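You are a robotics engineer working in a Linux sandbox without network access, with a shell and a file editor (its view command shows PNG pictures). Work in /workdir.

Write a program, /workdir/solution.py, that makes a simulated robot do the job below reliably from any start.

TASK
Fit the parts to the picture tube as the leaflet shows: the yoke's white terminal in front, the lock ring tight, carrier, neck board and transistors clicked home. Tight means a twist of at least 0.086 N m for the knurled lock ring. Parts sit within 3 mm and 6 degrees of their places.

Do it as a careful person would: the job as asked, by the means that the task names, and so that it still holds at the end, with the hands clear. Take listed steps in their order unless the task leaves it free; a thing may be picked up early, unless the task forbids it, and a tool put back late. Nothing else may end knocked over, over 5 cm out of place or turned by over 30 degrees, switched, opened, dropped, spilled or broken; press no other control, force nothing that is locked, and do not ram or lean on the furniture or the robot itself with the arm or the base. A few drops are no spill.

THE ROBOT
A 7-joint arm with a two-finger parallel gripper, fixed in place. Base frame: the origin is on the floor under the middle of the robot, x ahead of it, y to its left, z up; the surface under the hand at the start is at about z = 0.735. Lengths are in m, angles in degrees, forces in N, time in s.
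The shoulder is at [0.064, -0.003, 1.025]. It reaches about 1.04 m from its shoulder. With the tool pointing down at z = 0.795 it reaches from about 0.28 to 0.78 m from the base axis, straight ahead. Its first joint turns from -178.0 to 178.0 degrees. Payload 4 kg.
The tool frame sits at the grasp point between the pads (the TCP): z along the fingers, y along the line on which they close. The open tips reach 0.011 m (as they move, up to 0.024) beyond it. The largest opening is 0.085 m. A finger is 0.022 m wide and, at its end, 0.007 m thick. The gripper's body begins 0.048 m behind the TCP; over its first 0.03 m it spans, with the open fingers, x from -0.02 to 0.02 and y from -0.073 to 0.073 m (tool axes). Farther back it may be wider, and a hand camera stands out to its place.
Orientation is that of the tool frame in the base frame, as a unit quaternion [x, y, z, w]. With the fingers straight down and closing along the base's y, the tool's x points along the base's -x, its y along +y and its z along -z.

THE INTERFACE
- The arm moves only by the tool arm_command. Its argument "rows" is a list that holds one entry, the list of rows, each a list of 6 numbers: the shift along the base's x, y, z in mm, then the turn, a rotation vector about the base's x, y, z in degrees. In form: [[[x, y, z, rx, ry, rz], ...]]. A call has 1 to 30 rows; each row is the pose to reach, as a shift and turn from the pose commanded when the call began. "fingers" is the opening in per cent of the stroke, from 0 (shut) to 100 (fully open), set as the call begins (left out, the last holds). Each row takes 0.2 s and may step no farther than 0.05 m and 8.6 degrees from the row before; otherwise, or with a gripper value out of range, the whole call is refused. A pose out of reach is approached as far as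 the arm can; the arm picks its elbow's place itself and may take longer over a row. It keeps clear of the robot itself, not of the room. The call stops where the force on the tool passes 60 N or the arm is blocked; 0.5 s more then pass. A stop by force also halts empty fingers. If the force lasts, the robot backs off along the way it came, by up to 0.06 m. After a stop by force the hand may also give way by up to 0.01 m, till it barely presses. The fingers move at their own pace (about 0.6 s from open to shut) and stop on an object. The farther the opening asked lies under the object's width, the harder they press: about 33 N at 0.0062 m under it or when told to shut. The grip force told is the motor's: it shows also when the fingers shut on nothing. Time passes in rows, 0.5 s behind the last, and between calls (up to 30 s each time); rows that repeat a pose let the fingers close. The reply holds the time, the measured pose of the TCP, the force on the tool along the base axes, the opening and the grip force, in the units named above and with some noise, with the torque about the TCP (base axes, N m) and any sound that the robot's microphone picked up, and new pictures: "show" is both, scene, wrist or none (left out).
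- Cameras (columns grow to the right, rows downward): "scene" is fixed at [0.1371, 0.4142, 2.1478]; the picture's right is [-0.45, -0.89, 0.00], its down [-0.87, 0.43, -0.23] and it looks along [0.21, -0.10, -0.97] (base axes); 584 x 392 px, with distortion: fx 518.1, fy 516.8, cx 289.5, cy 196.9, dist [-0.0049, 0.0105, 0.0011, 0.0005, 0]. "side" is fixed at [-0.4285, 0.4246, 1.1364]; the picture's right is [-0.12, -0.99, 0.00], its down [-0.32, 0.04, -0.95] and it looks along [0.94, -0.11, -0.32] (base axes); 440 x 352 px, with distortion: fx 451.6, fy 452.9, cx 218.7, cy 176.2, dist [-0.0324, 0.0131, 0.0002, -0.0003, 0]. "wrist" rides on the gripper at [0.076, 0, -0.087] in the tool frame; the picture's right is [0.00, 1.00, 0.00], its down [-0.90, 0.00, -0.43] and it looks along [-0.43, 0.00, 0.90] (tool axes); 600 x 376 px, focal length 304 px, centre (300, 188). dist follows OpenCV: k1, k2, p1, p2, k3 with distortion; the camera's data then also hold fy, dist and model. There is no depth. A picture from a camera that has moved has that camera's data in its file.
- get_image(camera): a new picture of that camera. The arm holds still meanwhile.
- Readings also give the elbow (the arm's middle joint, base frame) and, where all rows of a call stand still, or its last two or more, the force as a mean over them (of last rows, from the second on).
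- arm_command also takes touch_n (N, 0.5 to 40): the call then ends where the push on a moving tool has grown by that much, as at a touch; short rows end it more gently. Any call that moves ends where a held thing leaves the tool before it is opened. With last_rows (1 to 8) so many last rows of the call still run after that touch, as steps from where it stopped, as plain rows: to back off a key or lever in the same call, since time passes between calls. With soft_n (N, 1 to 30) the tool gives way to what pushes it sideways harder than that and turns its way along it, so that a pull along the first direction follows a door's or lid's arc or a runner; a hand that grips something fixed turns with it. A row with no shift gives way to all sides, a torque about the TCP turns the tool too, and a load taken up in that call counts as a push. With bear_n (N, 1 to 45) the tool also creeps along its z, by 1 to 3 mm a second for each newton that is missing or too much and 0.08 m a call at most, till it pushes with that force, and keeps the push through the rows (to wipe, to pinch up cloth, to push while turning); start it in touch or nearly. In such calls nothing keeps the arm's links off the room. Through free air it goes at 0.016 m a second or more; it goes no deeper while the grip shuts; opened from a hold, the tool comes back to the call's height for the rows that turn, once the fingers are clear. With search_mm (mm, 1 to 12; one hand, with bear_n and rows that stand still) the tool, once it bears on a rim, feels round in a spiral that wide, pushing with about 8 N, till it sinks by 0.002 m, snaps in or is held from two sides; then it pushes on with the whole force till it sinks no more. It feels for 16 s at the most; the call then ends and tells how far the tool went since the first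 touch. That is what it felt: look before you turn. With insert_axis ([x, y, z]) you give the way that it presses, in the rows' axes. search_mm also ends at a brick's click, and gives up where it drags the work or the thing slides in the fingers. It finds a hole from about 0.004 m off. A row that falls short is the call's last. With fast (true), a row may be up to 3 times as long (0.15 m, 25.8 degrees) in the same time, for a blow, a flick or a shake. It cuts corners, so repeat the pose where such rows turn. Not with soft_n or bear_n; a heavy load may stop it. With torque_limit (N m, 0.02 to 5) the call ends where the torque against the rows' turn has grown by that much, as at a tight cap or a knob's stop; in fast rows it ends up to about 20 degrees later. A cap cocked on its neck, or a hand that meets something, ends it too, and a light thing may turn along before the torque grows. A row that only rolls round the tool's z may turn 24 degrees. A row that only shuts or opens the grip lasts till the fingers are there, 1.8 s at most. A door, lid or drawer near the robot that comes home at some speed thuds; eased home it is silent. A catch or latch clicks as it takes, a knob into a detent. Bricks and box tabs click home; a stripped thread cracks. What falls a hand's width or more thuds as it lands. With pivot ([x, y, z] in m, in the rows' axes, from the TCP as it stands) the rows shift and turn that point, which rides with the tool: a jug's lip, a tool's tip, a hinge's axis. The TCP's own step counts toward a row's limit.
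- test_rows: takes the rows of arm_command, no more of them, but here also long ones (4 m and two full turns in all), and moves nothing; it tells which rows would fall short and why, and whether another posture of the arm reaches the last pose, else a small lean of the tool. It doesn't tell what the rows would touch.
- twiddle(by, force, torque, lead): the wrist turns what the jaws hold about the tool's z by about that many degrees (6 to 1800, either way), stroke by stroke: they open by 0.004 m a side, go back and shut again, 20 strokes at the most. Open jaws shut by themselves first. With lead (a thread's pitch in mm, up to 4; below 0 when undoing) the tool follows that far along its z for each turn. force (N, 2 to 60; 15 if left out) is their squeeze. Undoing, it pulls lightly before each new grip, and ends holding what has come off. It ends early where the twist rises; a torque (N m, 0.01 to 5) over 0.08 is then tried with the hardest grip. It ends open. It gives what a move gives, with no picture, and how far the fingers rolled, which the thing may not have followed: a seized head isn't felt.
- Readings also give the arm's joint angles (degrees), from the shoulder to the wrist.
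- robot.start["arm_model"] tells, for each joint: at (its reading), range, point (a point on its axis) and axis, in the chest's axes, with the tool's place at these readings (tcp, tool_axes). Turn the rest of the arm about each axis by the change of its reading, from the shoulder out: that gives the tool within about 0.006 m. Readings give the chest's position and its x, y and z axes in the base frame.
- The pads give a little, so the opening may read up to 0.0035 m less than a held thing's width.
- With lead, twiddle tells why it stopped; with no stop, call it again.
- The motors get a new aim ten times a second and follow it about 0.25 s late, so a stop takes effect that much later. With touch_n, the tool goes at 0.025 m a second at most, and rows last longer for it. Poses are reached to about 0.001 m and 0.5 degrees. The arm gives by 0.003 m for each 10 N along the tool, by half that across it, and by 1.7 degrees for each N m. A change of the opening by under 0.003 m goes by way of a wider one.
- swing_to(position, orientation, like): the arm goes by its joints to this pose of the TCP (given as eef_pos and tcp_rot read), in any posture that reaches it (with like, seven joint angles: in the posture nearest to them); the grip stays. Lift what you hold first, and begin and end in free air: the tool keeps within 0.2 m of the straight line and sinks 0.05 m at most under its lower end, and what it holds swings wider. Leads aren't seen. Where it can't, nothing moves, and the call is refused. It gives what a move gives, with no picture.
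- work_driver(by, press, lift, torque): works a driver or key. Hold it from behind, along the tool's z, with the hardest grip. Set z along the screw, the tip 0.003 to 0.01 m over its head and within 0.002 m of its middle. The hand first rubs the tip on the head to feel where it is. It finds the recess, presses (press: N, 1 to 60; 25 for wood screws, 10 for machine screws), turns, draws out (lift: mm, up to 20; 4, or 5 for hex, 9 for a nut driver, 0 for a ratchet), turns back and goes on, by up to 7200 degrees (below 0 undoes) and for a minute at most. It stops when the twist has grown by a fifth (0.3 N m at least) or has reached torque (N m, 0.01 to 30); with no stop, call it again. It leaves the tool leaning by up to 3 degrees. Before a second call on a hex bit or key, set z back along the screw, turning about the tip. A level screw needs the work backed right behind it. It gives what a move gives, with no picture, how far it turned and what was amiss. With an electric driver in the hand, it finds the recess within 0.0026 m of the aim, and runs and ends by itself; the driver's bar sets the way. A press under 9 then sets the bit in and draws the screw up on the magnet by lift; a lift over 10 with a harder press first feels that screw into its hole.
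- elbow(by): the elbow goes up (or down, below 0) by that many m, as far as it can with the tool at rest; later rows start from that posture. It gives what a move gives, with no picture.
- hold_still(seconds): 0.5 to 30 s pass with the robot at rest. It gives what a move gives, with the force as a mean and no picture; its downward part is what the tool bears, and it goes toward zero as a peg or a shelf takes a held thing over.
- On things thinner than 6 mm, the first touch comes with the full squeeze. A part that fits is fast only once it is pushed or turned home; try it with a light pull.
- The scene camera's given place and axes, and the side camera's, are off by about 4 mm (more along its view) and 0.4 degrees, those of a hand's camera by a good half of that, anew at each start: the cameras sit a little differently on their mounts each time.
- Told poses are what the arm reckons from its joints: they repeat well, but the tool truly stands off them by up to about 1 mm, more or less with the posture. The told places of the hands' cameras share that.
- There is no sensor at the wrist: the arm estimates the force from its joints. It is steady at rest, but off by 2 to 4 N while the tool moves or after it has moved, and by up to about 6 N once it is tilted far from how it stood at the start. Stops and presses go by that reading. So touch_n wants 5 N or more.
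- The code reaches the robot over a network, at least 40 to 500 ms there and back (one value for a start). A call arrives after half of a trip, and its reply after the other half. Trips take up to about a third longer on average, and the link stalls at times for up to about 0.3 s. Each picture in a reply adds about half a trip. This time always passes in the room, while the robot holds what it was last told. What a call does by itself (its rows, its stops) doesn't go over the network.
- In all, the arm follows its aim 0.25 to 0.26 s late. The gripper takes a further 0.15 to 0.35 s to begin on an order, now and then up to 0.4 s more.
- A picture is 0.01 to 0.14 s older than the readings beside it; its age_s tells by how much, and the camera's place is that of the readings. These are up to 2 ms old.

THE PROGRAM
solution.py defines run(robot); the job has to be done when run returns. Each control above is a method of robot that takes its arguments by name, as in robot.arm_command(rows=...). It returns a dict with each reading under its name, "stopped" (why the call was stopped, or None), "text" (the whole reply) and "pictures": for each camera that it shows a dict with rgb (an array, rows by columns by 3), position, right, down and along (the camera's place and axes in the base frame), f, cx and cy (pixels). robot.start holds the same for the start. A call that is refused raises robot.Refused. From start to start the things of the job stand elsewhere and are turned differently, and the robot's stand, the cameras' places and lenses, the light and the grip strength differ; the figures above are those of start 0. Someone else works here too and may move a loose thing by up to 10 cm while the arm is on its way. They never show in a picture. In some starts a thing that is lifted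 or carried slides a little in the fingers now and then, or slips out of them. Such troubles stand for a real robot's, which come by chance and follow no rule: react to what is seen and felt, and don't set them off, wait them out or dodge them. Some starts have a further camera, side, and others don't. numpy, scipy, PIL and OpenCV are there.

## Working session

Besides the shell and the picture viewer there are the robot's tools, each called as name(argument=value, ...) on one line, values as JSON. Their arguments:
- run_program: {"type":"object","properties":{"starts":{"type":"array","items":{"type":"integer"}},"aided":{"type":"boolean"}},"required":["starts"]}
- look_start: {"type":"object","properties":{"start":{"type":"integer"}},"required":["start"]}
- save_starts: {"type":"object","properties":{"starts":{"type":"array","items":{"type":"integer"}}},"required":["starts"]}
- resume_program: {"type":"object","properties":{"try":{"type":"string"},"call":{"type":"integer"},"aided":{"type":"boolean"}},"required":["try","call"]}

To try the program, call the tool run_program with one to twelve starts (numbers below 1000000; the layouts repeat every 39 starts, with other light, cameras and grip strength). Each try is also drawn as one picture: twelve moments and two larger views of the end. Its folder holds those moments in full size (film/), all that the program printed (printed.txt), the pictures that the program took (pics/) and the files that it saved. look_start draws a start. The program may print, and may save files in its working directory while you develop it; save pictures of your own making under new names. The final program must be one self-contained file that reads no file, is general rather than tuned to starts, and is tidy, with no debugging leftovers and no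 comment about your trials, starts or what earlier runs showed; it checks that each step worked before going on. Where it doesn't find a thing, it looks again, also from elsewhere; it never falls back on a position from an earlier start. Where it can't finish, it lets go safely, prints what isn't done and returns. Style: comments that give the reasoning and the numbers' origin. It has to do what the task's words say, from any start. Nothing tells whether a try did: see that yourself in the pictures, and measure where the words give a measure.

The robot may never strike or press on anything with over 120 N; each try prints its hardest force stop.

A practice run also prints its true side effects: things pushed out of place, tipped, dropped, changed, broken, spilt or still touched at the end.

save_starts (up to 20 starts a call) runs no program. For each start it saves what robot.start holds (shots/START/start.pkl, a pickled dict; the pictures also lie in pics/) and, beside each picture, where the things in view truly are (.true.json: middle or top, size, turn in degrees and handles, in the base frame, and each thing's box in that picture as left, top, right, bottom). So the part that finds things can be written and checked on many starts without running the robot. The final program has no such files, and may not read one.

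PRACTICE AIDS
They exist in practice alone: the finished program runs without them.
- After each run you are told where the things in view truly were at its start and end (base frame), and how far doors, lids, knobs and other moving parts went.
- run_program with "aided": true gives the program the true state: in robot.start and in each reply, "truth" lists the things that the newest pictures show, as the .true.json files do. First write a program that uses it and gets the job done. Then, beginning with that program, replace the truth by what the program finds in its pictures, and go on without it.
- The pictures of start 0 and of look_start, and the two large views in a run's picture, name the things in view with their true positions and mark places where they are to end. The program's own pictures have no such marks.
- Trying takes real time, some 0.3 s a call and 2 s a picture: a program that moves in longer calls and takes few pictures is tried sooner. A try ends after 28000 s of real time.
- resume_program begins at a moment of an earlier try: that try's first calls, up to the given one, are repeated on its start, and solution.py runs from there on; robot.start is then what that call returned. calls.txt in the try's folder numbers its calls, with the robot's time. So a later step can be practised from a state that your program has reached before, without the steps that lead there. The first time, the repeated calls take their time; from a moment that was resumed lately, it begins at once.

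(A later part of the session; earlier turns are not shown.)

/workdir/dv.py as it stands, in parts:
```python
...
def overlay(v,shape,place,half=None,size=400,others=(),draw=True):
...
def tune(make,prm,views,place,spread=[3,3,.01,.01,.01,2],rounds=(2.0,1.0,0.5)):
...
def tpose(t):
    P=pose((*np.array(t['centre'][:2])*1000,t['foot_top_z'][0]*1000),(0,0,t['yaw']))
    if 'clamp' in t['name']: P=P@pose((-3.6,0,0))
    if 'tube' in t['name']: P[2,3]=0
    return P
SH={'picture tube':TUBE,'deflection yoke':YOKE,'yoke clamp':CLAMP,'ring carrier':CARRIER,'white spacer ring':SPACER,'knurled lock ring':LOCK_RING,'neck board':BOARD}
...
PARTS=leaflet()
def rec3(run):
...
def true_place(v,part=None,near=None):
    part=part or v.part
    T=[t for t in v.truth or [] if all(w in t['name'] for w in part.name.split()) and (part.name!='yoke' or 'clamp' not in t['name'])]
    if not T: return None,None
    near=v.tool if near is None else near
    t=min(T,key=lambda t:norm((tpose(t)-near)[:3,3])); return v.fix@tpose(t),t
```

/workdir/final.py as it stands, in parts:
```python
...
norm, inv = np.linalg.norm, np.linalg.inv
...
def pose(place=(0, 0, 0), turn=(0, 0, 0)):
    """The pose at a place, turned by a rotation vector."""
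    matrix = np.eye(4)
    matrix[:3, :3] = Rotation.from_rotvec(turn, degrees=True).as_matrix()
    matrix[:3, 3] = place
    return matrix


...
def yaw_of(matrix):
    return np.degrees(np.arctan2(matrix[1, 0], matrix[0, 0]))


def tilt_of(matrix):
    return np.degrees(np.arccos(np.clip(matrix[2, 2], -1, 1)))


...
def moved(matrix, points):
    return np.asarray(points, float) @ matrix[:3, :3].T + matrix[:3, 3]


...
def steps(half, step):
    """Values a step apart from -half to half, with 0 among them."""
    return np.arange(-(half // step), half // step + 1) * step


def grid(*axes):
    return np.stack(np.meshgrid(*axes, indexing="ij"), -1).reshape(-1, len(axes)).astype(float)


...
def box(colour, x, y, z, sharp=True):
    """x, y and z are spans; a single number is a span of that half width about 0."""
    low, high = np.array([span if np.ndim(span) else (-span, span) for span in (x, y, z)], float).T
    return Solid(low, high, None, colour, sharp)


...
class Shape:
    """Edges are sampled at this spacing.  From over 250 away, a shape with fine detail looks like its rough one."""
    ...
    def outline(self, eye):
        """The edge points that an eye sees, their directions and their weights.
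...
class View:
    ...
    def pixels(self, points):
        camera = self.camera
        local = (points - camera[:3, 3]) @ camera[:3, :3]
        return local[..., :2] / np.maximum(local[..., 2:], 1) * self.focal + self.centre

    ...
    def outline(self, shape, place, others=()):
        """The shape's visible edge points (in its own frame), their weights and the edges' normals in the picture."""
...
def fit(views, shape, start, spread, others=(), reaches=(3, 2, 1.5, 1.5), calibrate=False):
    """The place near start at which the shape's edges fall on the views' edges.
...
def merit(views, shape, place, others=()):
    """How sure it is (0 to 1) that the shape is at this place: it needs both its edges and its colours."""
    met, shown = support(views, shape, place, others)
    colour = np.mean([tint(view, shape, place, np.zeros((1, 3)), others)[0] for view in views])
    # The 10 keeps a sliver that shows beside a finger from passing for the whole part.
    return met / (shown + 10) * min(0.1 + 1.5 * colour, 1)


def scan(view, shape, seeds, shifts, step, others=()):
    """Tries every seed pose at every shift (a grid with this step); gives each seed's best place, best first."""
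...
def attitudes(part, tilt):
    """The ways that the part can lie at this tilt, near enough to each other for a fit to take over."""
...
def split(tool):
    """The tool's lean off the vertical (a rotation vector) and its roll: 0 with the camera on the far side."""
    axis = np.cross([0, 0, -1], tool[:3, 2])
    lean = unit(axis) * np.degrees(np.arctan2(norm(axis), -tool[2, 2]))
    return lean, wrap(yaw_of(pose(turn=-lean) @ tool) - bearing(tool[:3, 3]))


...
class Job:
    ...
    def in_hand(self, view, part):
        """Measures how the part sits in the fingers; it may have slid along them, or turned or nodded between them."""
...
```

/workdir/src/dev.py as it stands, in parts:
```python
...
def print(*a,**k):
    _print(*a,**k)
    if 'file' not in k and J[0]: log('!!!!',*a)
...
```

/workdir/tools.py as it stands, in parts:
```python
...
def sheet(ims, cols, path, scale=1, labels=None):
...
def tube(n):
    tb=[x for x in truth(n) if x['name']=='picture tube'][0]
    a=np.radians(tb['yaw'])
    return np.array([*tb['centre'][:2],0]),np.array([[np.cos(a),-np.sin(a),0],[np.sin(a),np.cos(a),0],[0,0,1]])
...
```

View /workdir/tmp/a.png

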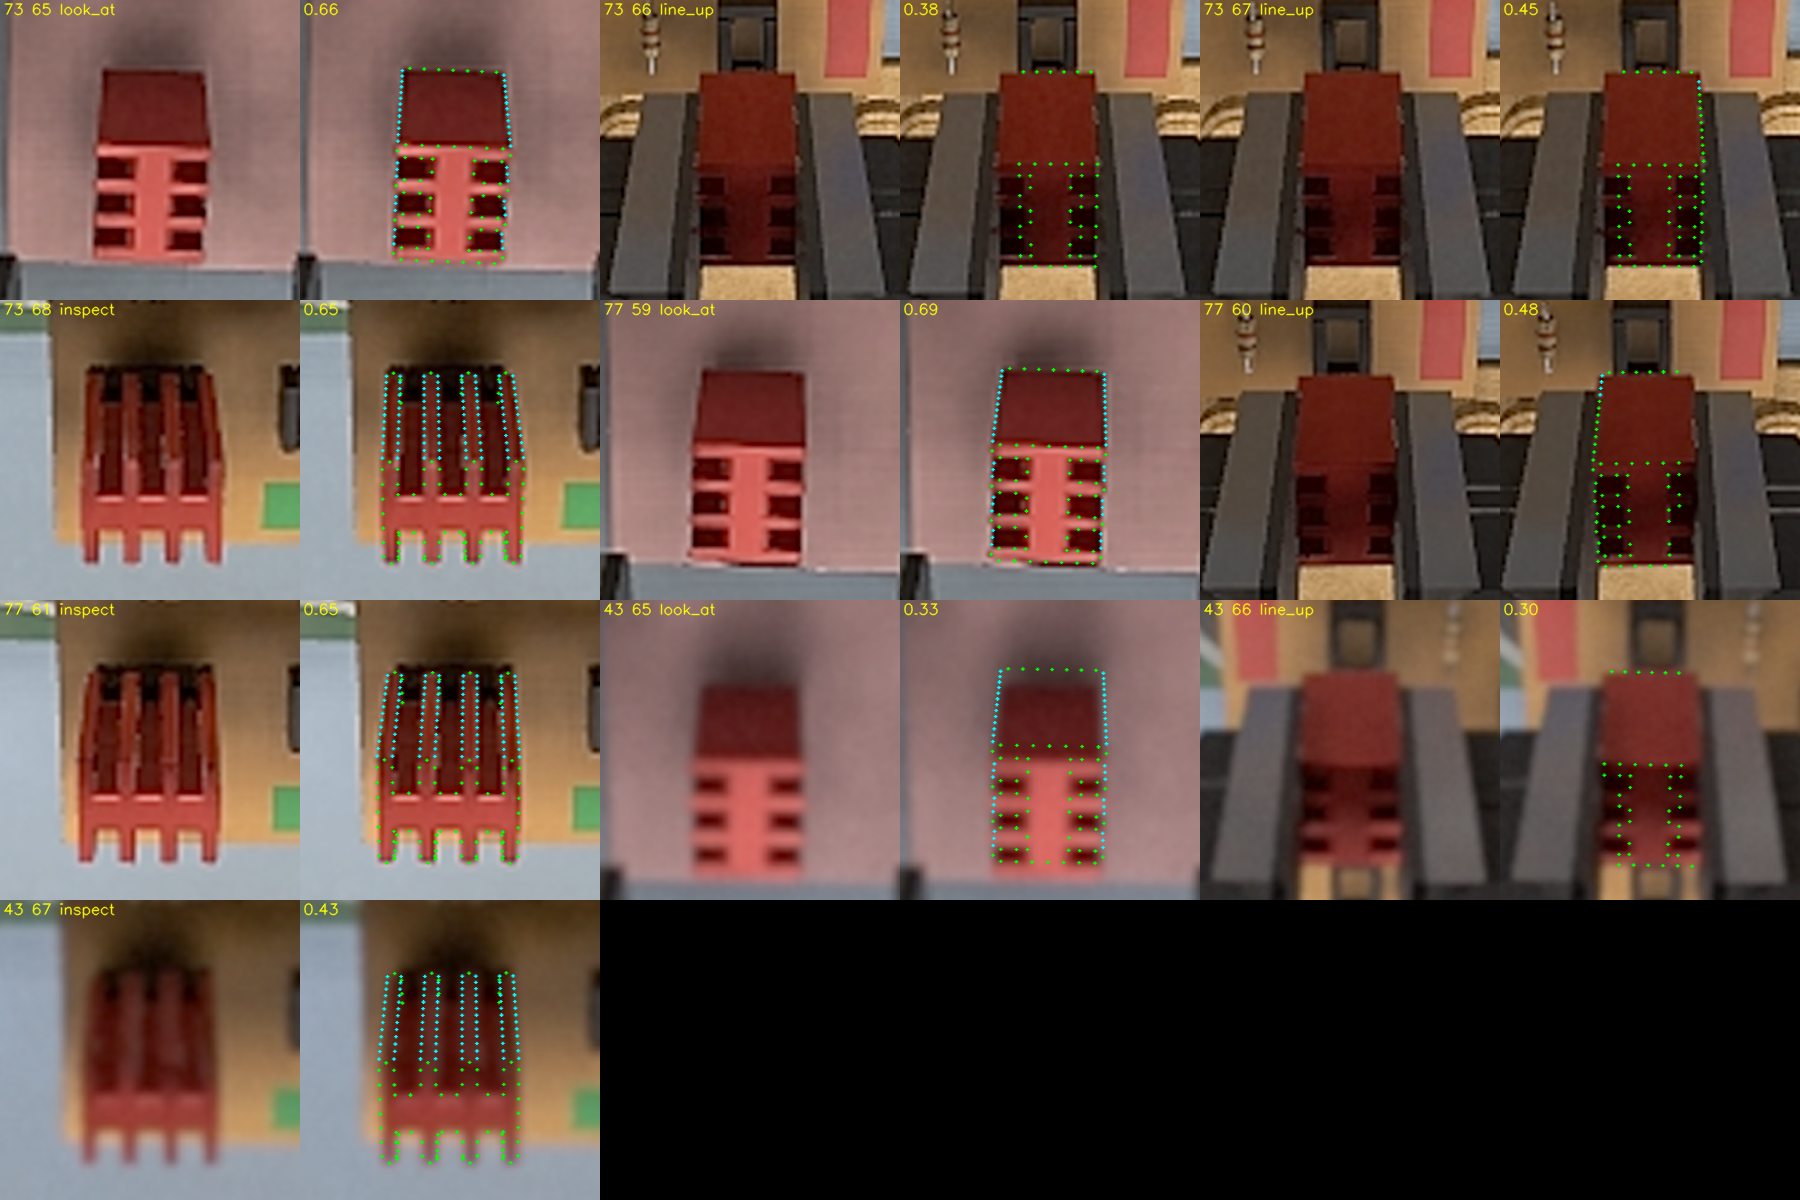

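View /workdir/tmp/b.png

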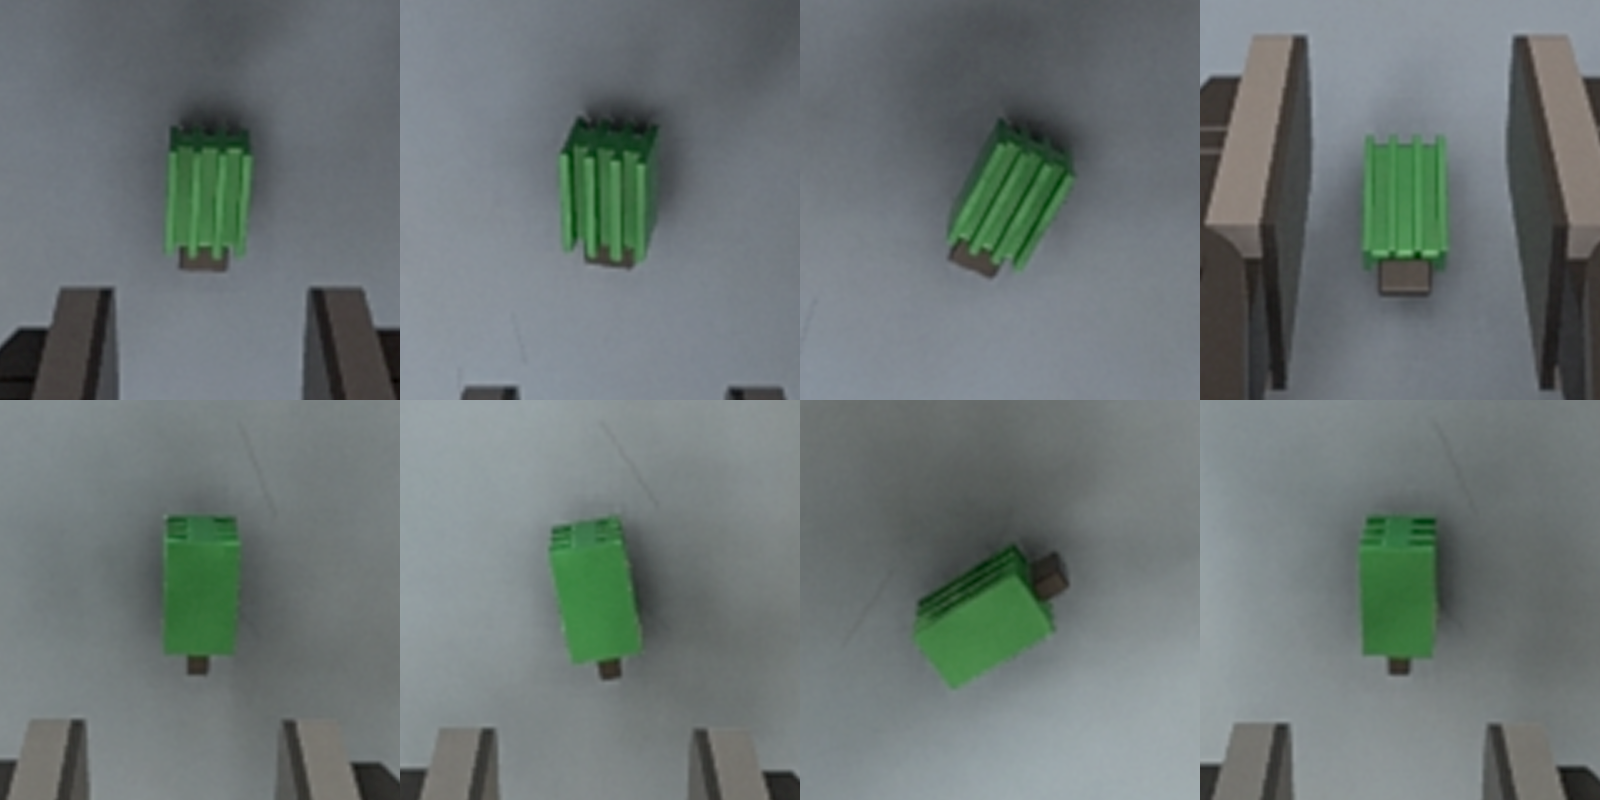

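```bash
cd /workdir; cat > t21.py <<'E'
from dv import *
ims=[]
for run in ('018_start69','018_start73','018_start77','018_start55'):
    V=rec3(run)
    for n in (14,15):
        ks=[k for k,v in enumerate(V) if v.n==n and v.tag=='look_at'][:1]
        for k in ks:
            v=V[k]; P=v.tube@pose((365,-71,752))
            ims.append(overlay(v,v.part.shape,P,half=150,size=500,draw=False))
V=rec3('018_start69'); v=V[67]; ims.append(overlay(v,v.part.shape,v.tube@pose((365,-71,752)),half=70,size=500,draw=False))
sheet(ims,4,'tmp/b.png')
E
python t21.py
```

```text
(no output)
```

View /workdir/tmp/b.png

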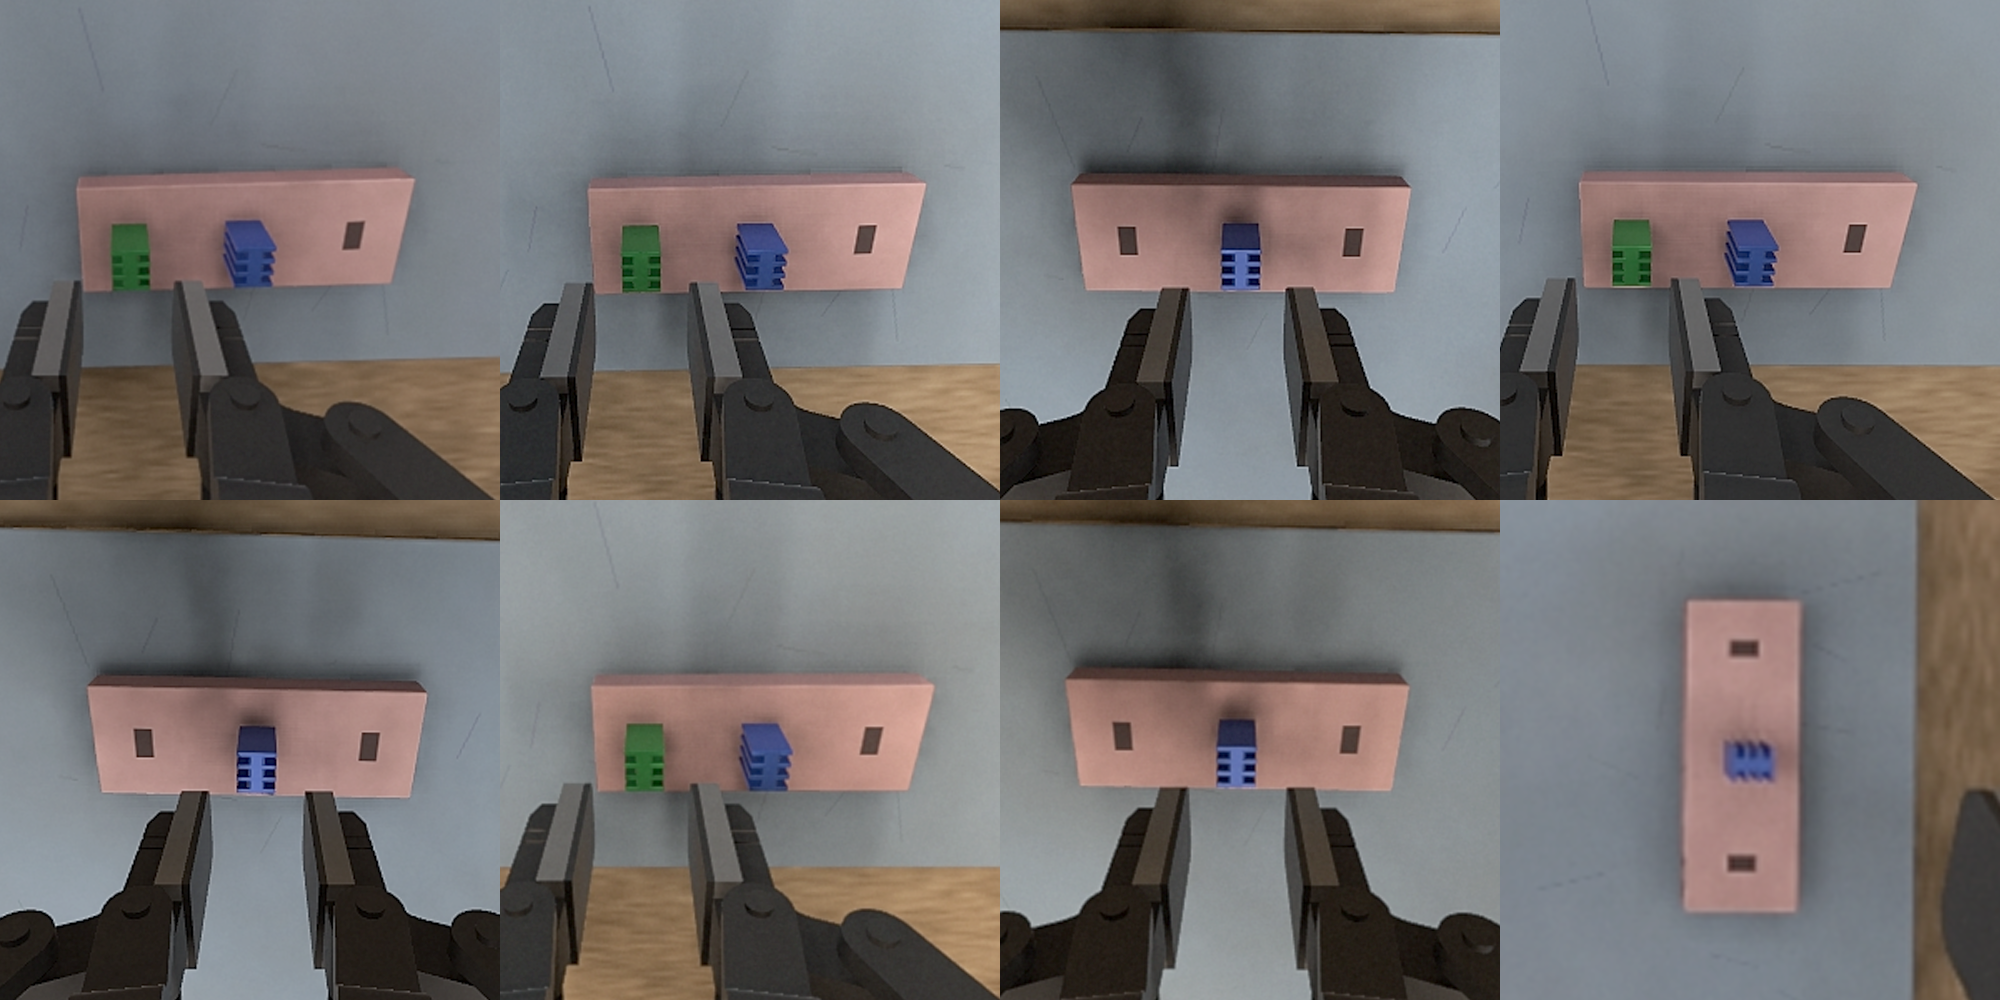

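```bash
cd /workdir; ls runs | tr '\n' ' '; sed -n '/== red transistor/,$p' runs/018_start43/log.txt | head -60 | cut -c1-165
```

```text
003_start5 004_start5 005_start5 006_start5 007_start5 008_start5 009_start5 010_start0 010_start1 010_start11 010_start12 010_start2 010_start20 010_start3 010_start8 011_start15 011_start28 011_start29 011_start6 012_start12 013_start10 013_start11 013_start13 013_start19 013_start23 013_start27 013_start29 013_start32 013_start36 013_start4 014_start5 015_start5 016_start10 016_start15 016_start27 016_start32 017_start0 017_start10 017_start25 017_start27 018_start43 018_start45 018_start55 018_start58 018_start62 018_start67 018_start69 018_start72 018_start73 018_start74 018_start75 018_start77  744.9 == red transistor
 744.9   plan w12 lean 0 roll -61 inpart [-0.   0.  36.3] y180.0 t0.0
 750.8   locate#65 10 [363.5 -32.5 751.9] y-179.7 t0.0 0.47 [0.45, 0.45, 0.33, 0.48, 0.42] ERR[-1.5  0.3 -0. ] y0.5 truetilt 0
 750.8   plan w12 lean 0 roll -61 inpart [ 0.  -0.  36.3] y180.0 t0.0
 765.1   fetched w 11.9 J [ 20  53   9  68  -8  60 -55]
 774.3   in_hand#66 True change [ 0.9  0.  -0. ] y-0.6 t0.2 [0.32, 0.33] ERR[-1.   0.8 -0.8] y-0.3 truetilt 1
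 774.3     track [-0.1  1.1  0. ] y0.2 t0.0 [0.51]
 779.5      > heard: snap
 779.5   release at [-0.4  0.1 -0.7] y-0.1 t0.3 F [-1.4, 0.2, 7.3]
 788.0     track [ 0.3 -1.1  0. ] y-0.1 t0.0 [0.6]
 788.0   inspect#67 True [-0.3  0.1 -0.2] y-0.7 t0.6 [0.42, 0.44] ERR[-0.4 -0.1 -0.7] y-1.6 truetilt 0
 788.0 == green transistor
 788.0   plan w12 lean 0 roll -57 inpart [-0.   0.  36.3] y180.0 t0.0
 793.8   locate#68 10 [ 363.2 -109.2  751.9] y179.9 t0.0 0.39 [0.38, 0.38, 0.28, 0.4, 0.44] ERR[-2.  -0.4 -0.1] y0.0 truetilt 0
 793.8   plan w12 lean 0 roll -57 inpart [ 0.   0.  36.3] y180.0 t0.0
 806.9   fetched w 11.9 J [ 18  46  10  85 -10  50 -49]
 816.3   in_hand#69 True change [0.8 0.3 0. ] y0.5 t0.1 [0.36, 0.37] ERR[-0.5  1.4 -0.1] y0.8 truetilt 1
 816.3     track [-0.7  1.1  0. ] y0.2 t0.0 [0.55]
 825.0      > heard: snap
 825.0      > STOP row 11: the force on the tool changed by as much as was ask w 11.9 F [-0.6, 1.1, -3.8] at [  0.4  -6.  991.4]
 825.0   release at [-0.1  0.3  0.8] y0.4 t0.2 F [-0.6, 1.1, -3.8]
 833.5     track [ 0.4 -0.7  0. ] y-0.2 t0.0 [0.56]
 833.5   inspect#70 True [-0.1 -0.4  0.1] y0.3 t0.2 [0.47, 0.48] ERR[-1.1 -0.2 -2.3] y0.5 truetilt 1
 833.5 == blue transistor
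 833.5   plan w12 lean 0 roll 121 inpart [ 0.   0.  36.3] y-0.0 t0.0
 842.8   locate#71 10 [363.4 -71.4 742.1] y178.1 t29.5 0.42 [0.47, 0.34, 0.3, 0.47, 0.6] 
 842.8   plan w12 lean 2 roll 120 inpart [17.3  0.  38.5] y-0.0 t30.0
 856.0   fetched w 11.9 J [  3  53 -24  73  24  60 104]
 868.5   in_hand#72 True change [ 0.2 -0.1 -5.6] y-6.5 t20.1 [0.3, 0.71] 
 868.5     track [ 0.6 -0.4 -0. ] y0.0 t0.0 [0.48]
 871.6   in_hand#73 True change [-5.9  1.   7.4] y12.0 t0.1 [0.5, 0.76] 
 871.6     track [ 1.4  0.1 -0. ] y0.1 t0.0 [0.45]
 874.6   in_hand#74 True change [ 0.1 -0.   0.1] y0.0 t0.1 [0.74, 0.31] 
 874.6     track [ 0.3 -0.6  0. ] y-0.3 t0.0 [0.42]
 884.7   in_hand#75 True change [-0.1  0.  -0.1] y0.0 t0.2 [0.5, 0.33] 
 892.2 !!!! blue transistor: the tube has been moved
 900.5   in_hand#77 True change [-4.9 -0.4  6.5] y2.1 t0.7 [0.19, 0.45, 0.49, 0.74] 
 924.1 !!!! blue transistor: the tube was not found
 935.8   in_hand#81 True change [-6.2 -2.8  6.9] y-6.8 t0.7 [0.39, 0.38, 0.34, 0.29, 0.5] 
 959.3 !!!! blue transistor: the tube was not found
 970.7   in_hand#85 True change [ 0.1 -0.1  0. ] y-0.2 t0.0 [0.37, 0.37, 0.35, 0.53, 0.37] 
 994.3 !!!! blue transistor: the tube was not found
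1005.9   in_hand#89 True change [ 0.2 -0.2  0.1] y-0.4 t0.2 [0.39, 0.37, 0.34, 0.68, 0.36] 
1005.9     track [-2.7 -2.  -0. ] y0.2 t0.0 [0.44]
1008.1   in_hand#90 True change [-4.8 -0.4  5.8] y-1.1 t0.4 [0.45, 0.67] 
1008.1     track [ 0.4  0.  -0. ] y-0.0 t0.0 [0.45]
1010.3   in_hand#91 True change [ 0.   0.5 -0.1] y-0.0 t0.3 [0.69, 0.67] 
1010.3     track [-0.1 -0.2 -0. ] y0.0 t0.0 [0.43]
1022.4   in_hand#92 True change [ 0.1 -0.3  0.1] y0.1 t0.1 [0.69, 0.71] 
1029.8 !!!! blue transistor: the tube has been moved
1037.7   in_hand#94 True change [-6.   0.2  7.1] y-0.2 t0.4 [0.12, 0.46, 0.46, 0.69] 
1037.7     track [-1.9 -1.9 -0. ] y0.2 t0.0 [0.4]
1040.0   in_hand#95 True change [-0.3 -0.3  0.5] y-0.1 t0.2 [0.67, 0.34] 
1040.0     track [-0.1  0.2 -0. ] y-0.0 t0.0 [0.43]
1042.4   in_hand#96 True change [-1.   0.1  0.4] y-0.3 t0.3 [0.64, 0.69] 
1042.4     track [-0.7 -0.1 -0. ] y0.0 t0.0 [0.4]
1053.5   in_hand#97 True change [-0.1  0.1 -0.1] y-0.1 t0.2 [0.69, 0.54] 
1060.8 !!!! blue transistor: the tube has been moved
1068.6   in_hand#99 True change [ 0.3 -0.4  0.2] y0.2 t0.0 [0.05, 0.48, 0.69, 0.69] 
1068.6     track [-2.2 -1.2 -0. ] y0.1 t0.0 [0.4]
```

```bash
cd /workdir; cat > t22.py <<'E'
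from dv import *
V=rec3('018_start67')
ims=[]
for k in (5,14):
    v=V[k]; v.lens=V[14].lens
    im=cv2.resize(v.rgb,None,fx=1.5,fy=1.5,interpolation=cv2.INTER_CUBIC)
    for t in V[5].truth:
        if 'ring' in t['name']:
            P=v.fix@tpose(t); sh=SH[t['name']]
            p,w,n=v.outline(sh,P)
            for q in v.pixels(moved(P,p))[::3]: im[int((q[1]+.5)*1.5),int((q[0]+.5)*1.5)]=(0,255,0)
            Q=fit([v],sh,P,[3,3,.01,.01,.01,.01]); print(k,t['name'],round(merit([v],sh,Q),2),(Q-P)[:3,3])
    ims.append(im); print(v.tool[:3,3],split(v.tool))
sheet(ims,2,'tmp/a.png')
E
python t22.py; cat t11.py | head -50; cat t8.py
```

```text
5 black magnet ring 0.64 [ 0.38  0.96 -0.  ]
5 black magnet ring 0.56 [ 0.32  0.71 -0.  ]
5 white spacer ring 0.86 [ 0.19  2.02 -0.  ]
5 red magnet ring 0.59 [ 0.5  -0.02 -0.  ]
5 red magnet ring 0.69 [-0.07  1.46 -0.  ]
5 white spacer ring 0.84 [ 0.21  0.66 -0.  ]
5 blue magnet ring 0.7 [-0.09  0.31 -0.  ]
5 blue magnet ring 0.72 [ 0.94  1.56 -0.  ]
5 ring carrier 0.0 [0. 0. 0.]
5 knurled lock ring 0.0 [0. 0. 0.]
[ 259.   491.2 1030.2] (array([ 18.06, -17.9 ,   0.  ]), np.float64(-22.859517521391012))
14 black magnet ring 0.64 [ 0.49  0.88 -0.  ]
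14 black magnet ring 0.53 [ 0.47  0.74 -0.  ]
14 white spacer ring 0.86 [ 0.38  2.01 -0.  ]
14 red magnet ring 0.6 [ 0.75  0.03 -0.  ]
14 red magnet ring 0.7 [-0.07  1.43 -0.  ]
14 white spacer ring 0.85 [ 0.42  0.72 -0.  ]
14 blue magnet ring 0.71 [ 0.06  0.48 -0.  ]
14 blue magnet ring 0.7 [ 1.09  1.52 -0.  ]
14 ring carrier 0.0 [0. 0. 0.]
14 knurled lock ring 0.0 [0. 0. 0.]
[ 258.7  490.9 1029.6] (array([ 18.1 , -18.26,   0.  ]), np.float64(-22.832336219450156))
from dv import *
import sys, multiprocessing as mp
import final
parts=leaflet()
def same(t,p): return t['name'] in SH and SH[t['name']].solids[0].colour==p.shape.solids[0].colour and np.allclose(SH[t['name']].high,p.shape.high)
def surveys():
    out=[]
    for n in (4,10,19,23,27,29,32,36,11,13): out.append((f'013_start{n}',(5,7,8)))
    for n in (10,15,27,32): out.append((f'016_start{n}',(5,6,7)))
    return out
def load_set(run,idx):
    truth,mat,tube,V=rec2(run)
    if run>'014': tube=rec3(run)[5].tube
    views=[V[k] for k in idx]
    mat=fit(views,MAT_SHAPE,tube@pose((0,-55,0)),[20,20,.01,.01,.01,2],[(TUBE,tube)],(20,12,6,3,2))
    fix=tube@inv(tpose(truth[0]))
    return truth,mat,tube,views,fix
def work(a):
    run,idx=a; truth,mat,tube,views,fix=load_set(run,idx); R=[]
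    others=[(TUBE,tube)]
    for p in {p.shape:p for p in parts}.values():
        T=[fix@tpose(t) for t in truth if same(t,p)]
        if p.name=='blue transistor':
            g=[fix@tpose(t) for t in truth if 'transistor' in t['name']]
            if len(g)==2:
                ys=[moved(inv(tube),x[:3,3]) for x in g]; y=[y for y in (-32,-71,-110) if all(abs(y-q[1])>10 for q in ys)][0]
                T=[tube@pose((ys[0][0],y,752))]
        for vi,v in enumerate(views):
            sp=[s for s in sightings(v,p) if abs(moved(inv(mat),s)[0])<540 and -200<moved(inv(mat),s)[1]<225][:7]
            for rank,s in enumerate(sp):
                place,score=locate(v,p,pose(s-p.shape.middle),30,[25,90],others)
                if place is None: continue
                met,shown=support([v],p.shape,place,others); col=tint(v,p.shape,place,np.zeros((1,3)),others)[0]
                d=min([norm((moved(place,p.shape.middle)-moved(t,p.shape.middle))[:2]) for t in T],default=999)
                ds=min([norm((s-moved(t,p.shape.middle))[:2]) for t in T],default=999)
                R.append(dict(run=run,part=p.name,view=vi,rank=rank,score=score,met=met,shown=shown,col=col,d=d,ds=ds,tilt=tilt_of(place),place=place,at=moved(inv(tube),place[:3,3])))
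    return R
if __name__=="__main__":
    k=int(sys.argv[1])
    for a in surveys()[k::2]:
        t0=time.time(); R=work(a); pickle.dump(R,open(f'tmp/stats_{a[0]}.pkl','wb')); print(a,len(R),time.time()-t0,flush=True)
from t11 import *
def run_set(run,idx,tilts):
    truth,mat,tube,views,fix=load_set(run,idx); out=[]; t0=time.time(); S={}
    def possible(part,s):
        x,y,_=np.abs(moved(inv(tube),s)).T; a,c,_=moved(inv(mat),s).T; return ((abs(a)<540)&(-200<c)&(c<208)&((x>108)|(y>90))).T
    def loc(*a):
        r=locate(*a); S[id(r[0])]=r; return r
    final.locate=loc
    found=census(views,parts,lambda p:tilts,[(TUBE,tube)],possible)
    for p in parts:
        if p not in found: out.append('MISSING '+p.name); continue
        P=found[p]; m=S[id(P)][1]
        c=[t for t in truth if same(t,p)]
        if not c: out.append(f'{m:.2f}@{moved(inv(tube),P[:3,3]).round()}t{tilt_of(P):.0f}'); continue
        t=min(c,key=lambda t:norm((fix@tpose(t)-P)[:2,3])); d=inv(fix@tpose(t))@P
        y=wrap(yaw_of(d),p.period or 1)
        if norm(d[:3,3])>3 or abs(y)>9 or tilt_of(d)>1: out.append(f"[{p.name} {m:.2f} {d[:3,3].round()} y{y:.0f} t{tilt_of(d):.0f}/{t['tilt']}]")
        else: out.append(f'{m:.2f}'[1:])
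    print(run,f'{time.time()-t0:.0f}s',len(S),*out,flush=True)
for a in surveys()[int(sys.argv[1])::2]: run_set(*a,[30])
```

View /workdir/tmp/a.png

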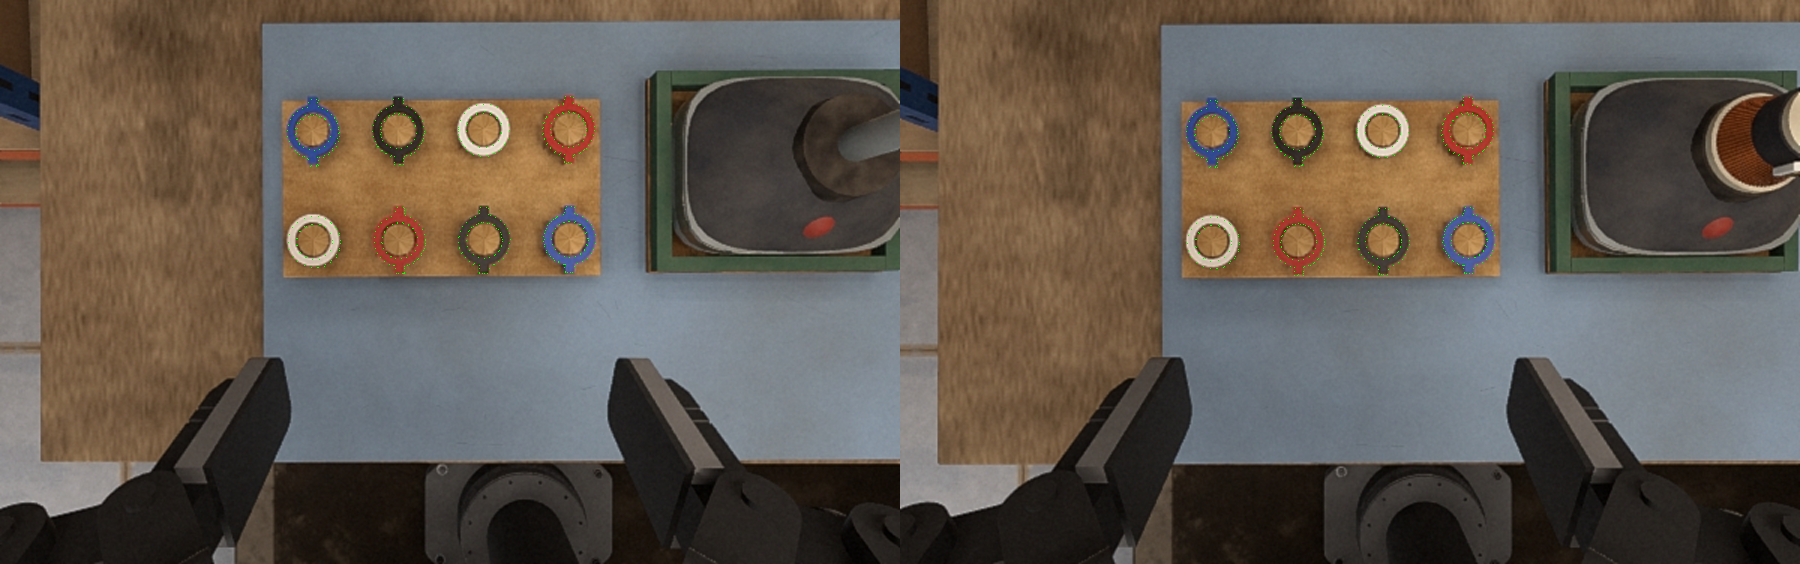

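```bash
cd /workdir; cp -r src tmp/src_v2; cp final.py tmp/final_v2.py; cat sub.py; cat > t23.py <<'E'
# in-hand evaluation on recorded views
from dv import *
import final, sys, types
def job_for(v):
    j=Job.__new__(Job); j.parts=PARTS; j.fitted=PARTS[:v.n]; j.tube=v.tube; j.held=v.held; j.gripped=v.held; j.width=v.width; return j
if __name__=='__main__':
  lo,hi=map(int,sys.argv[1:3])
  for run in ['018_start%d'%n for n in (43,55,69,72,73,75,77)]+['017_start%d'%n for n in (0,10,25,27)]:
    try: V=rec3(run)
    except Exception as e: print(run,e); continue
    out=[]; first={}
    for k,v in enumerate(V[:76]):
        if v.tag in('line_up',) and lo<=v.n<=hi and v.held is not None and v.n not in first:
            first[v.n]=1
            j=job_for(v); S=[]
            bf=best_fit
            def spy(*a): r=bf(*a); S.append(round(float(r[1]),2)); return r
            final.best_fit=spy
            ok=j.in_hand(v,v.part); final.best_fit=bf
            P,t=true_place(v); e=''
            if P is not None: e=(inv(v.tool)@P)[:3,3]; e=f"err{(j.held[:3,3]-e).round(1)}"
            d=inv(v.held)@j.held
            print(run[-2:],k,v.part.name[:12],S,'chg',(j.held-v.held)[:3,3].round(1),f'y{yaw_of(d):.0f} t{tilt_of(d):.0f}',e)
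E
python t23.py 13 15
```

```text
def sub(path,old,new):
    path={'B':'src/10_base.py','M':'src/20_models.py','V':'src/30_vision.py','A':'src/40_arm.py','J':'src/50_job.py','D':'src/dev.py'}.get(path,path)
    s=open(path).read(); assert s.count(old)==1,(path,old,s.count(old)); open(path,'w').write(s.replace(old,new))
def between(path,a,b,new):
    path={'B':'src/10_base.py','M':'src/20_models.py','V':'src/30_vision.py','A':'src/40_arm.py','J':'src/50_job.py','D':'src/dev.py'}.get(path,path)
    s=open(path).read(); i=s.index(a); j=s.index(b,i) if b else len(s); open(path,'w').write(s[:i]+new+s[j:])
43 66 red transist [0.32, 0.33] chg [ 0.9  0.  -0. ] y-1 t0 err[1.  0.8 0.8]
43 69 green transi [0.36, 0.37] chg [0.8 0.3 0. ] y0 t0 err[0.5 1.4 0.1]
43 72 blue transis [0.3, 0.71] chg [ 0.2 -0.1 -5.6] y-7 t20 
55 70 red transist [0.53, 0.54] chg [-0.1 -1.1  0.1] y-0 t1 err[-0.7  1.   0.2]
55 74 green transi [0.45, 0.46] chg [-2.3 -0.7 -0. ] y-0 t0 err[-0.3  0.7  0.4]
69 61 red transist [0.45, 0.53] chg [-2.   0.6  3.9] y-1 t2 err[-1.5  0.1  3.1]
72 60 red transist [0.43, 0.47] chg [-0.4 -0.4 -0. ] y-1 t0 err[0.5 0.1 1. ]
72 63 green transi [0.52, 0.5] chg [-1.5 -1.   0. ] y0 t0 err[-0.  -0.5  1. ]
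72 66 blue transis [0.53, 0.5] chg [ 0.2 -0.6  0. ] y-0 t0 
73 66 red transist [0.38, 0.49] chg [-0.8 -0.9  1.1] y0 t1 err[-0.8  0.1  2. ]
73 70 green transi [0.49, 0.51] chg [-1.7 -0.4 -0. ] y0 t0 err[-0.2  0.6  0.9]
73 73 blue transis [0.54, 0.54] chg [-0.5 -0.4 -0. ] y0 t0 
75 69 red transist [0.43, 0.5] chg [-0.1  2.   0. ] y1 t1 err[-0.3 -0.1 -0.1]
77 60 red transist [0.49, 0.51] chg [0.5 1.5 0. ] y1 t0 err[0.7 0.2 0. ]
77 63 green transi [0.47, 0.44] chg [-0.7  0.7 -0. ] y0 t0 err[ 0.2 -0.4  0.7]
77 66 blue transis [0.53, 0.48] chg [ 0.3  1.7 -0. ] y1 t0 
```

```bash
cd /workdir; cat > t24.py <<'E'
from dv import *
def make(fx=6.2,ft=0.75,fy=5.9,web=2.2,px=4.5,py=2,z0=6,z1=26,p0=0):
    c='green'
    fins = [box(c, (x - ft, x + ft), fy, (z0, z1)) for x in np.linspace(-fx, fx, 4)]
    return Shape(*fins, box(c, fx, web, (z0, z1)), box(c, px, py, (p0, z0)), spacing=1.5)
ims=[]
for run,ks in (('018_start69',(68,85,120,121)),('018_start75',(75,92,106,120))):
    V=rec3(run); vs=[V[k] for k in ks]; sh=make()
    for v in vs: v.lens=vs[0].lens
    P,t=true_place(vs[0]); c=P[:3,3]+[0,0,6]
    seeds=[]
    for a in attitudes(vs[0].part,90): seeds.append(pose(c-moved(a,sh.middle))@a)
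    st=scan(vs[0],sh,seeds,grid(steps(6,1),steps(6,1),[0]),1)
    res=[(fit(vs,sh,s,[4,4,4,8,8,8],reaches=(4,3,2,1.5,1.5))) for s in st[:6]]
    print([(round(merit(vs,sh,r),2),round(tilt_of(r))) for r in res])
    P=max(res,key=lambda r:merit(vs,sh,r))
    print([round(merit([v],sh,P),2) for v in vs],moved(P,sh.middle))
    ims+=[overlay(v,sh,P) for v in vs]
    tune(make,dict(px=4.5,py=2,z0=6,z1=26,p0=0,fy=5.9,fx=6.2),vs,P,[2,2,2,2,2,2],(1.0,0.5))
sheet(ims,4,'tmp/b.png')
E
python t24.py
```

```text
[(np.float64(0.46), 87), (np.float64(0.37), 94), (np.float64(0.31), 91), (np.float64(0.31), 89), (np.float64(0.31), 93), (np.float64(0.24), 86)]
[np.float64(0.5), np.float64(0.5), np.float64(0.45), np.float64(0.3)] [654.07  93.16 749.74]
{'px': 4.5, 'py': 1.8, 'z0': 5.5, 'z1': 25.7, 'p0': 0.1, 'fy': 5.9, 'fx': 6.3} 0.946
[(np.float64(0.45), 91), (np.float64(0.18), 92), (np.float64(0.4), 90), (np.float64(0.4), 89), (np.float64(0.15), 92), (np.float64(0.15), 87)]
[np.float64(0.45), np.float64(0.41), np.float64(0.39), np.float64(0.46)] [603.46  80.36 753.53]
{'px': 3.7, 'py': 1.8, 'z0': 6.3, 'z1': 26.0, 'p0': 0.9, 'fy': 5.9, 'fx': 6.2} 1.024
```

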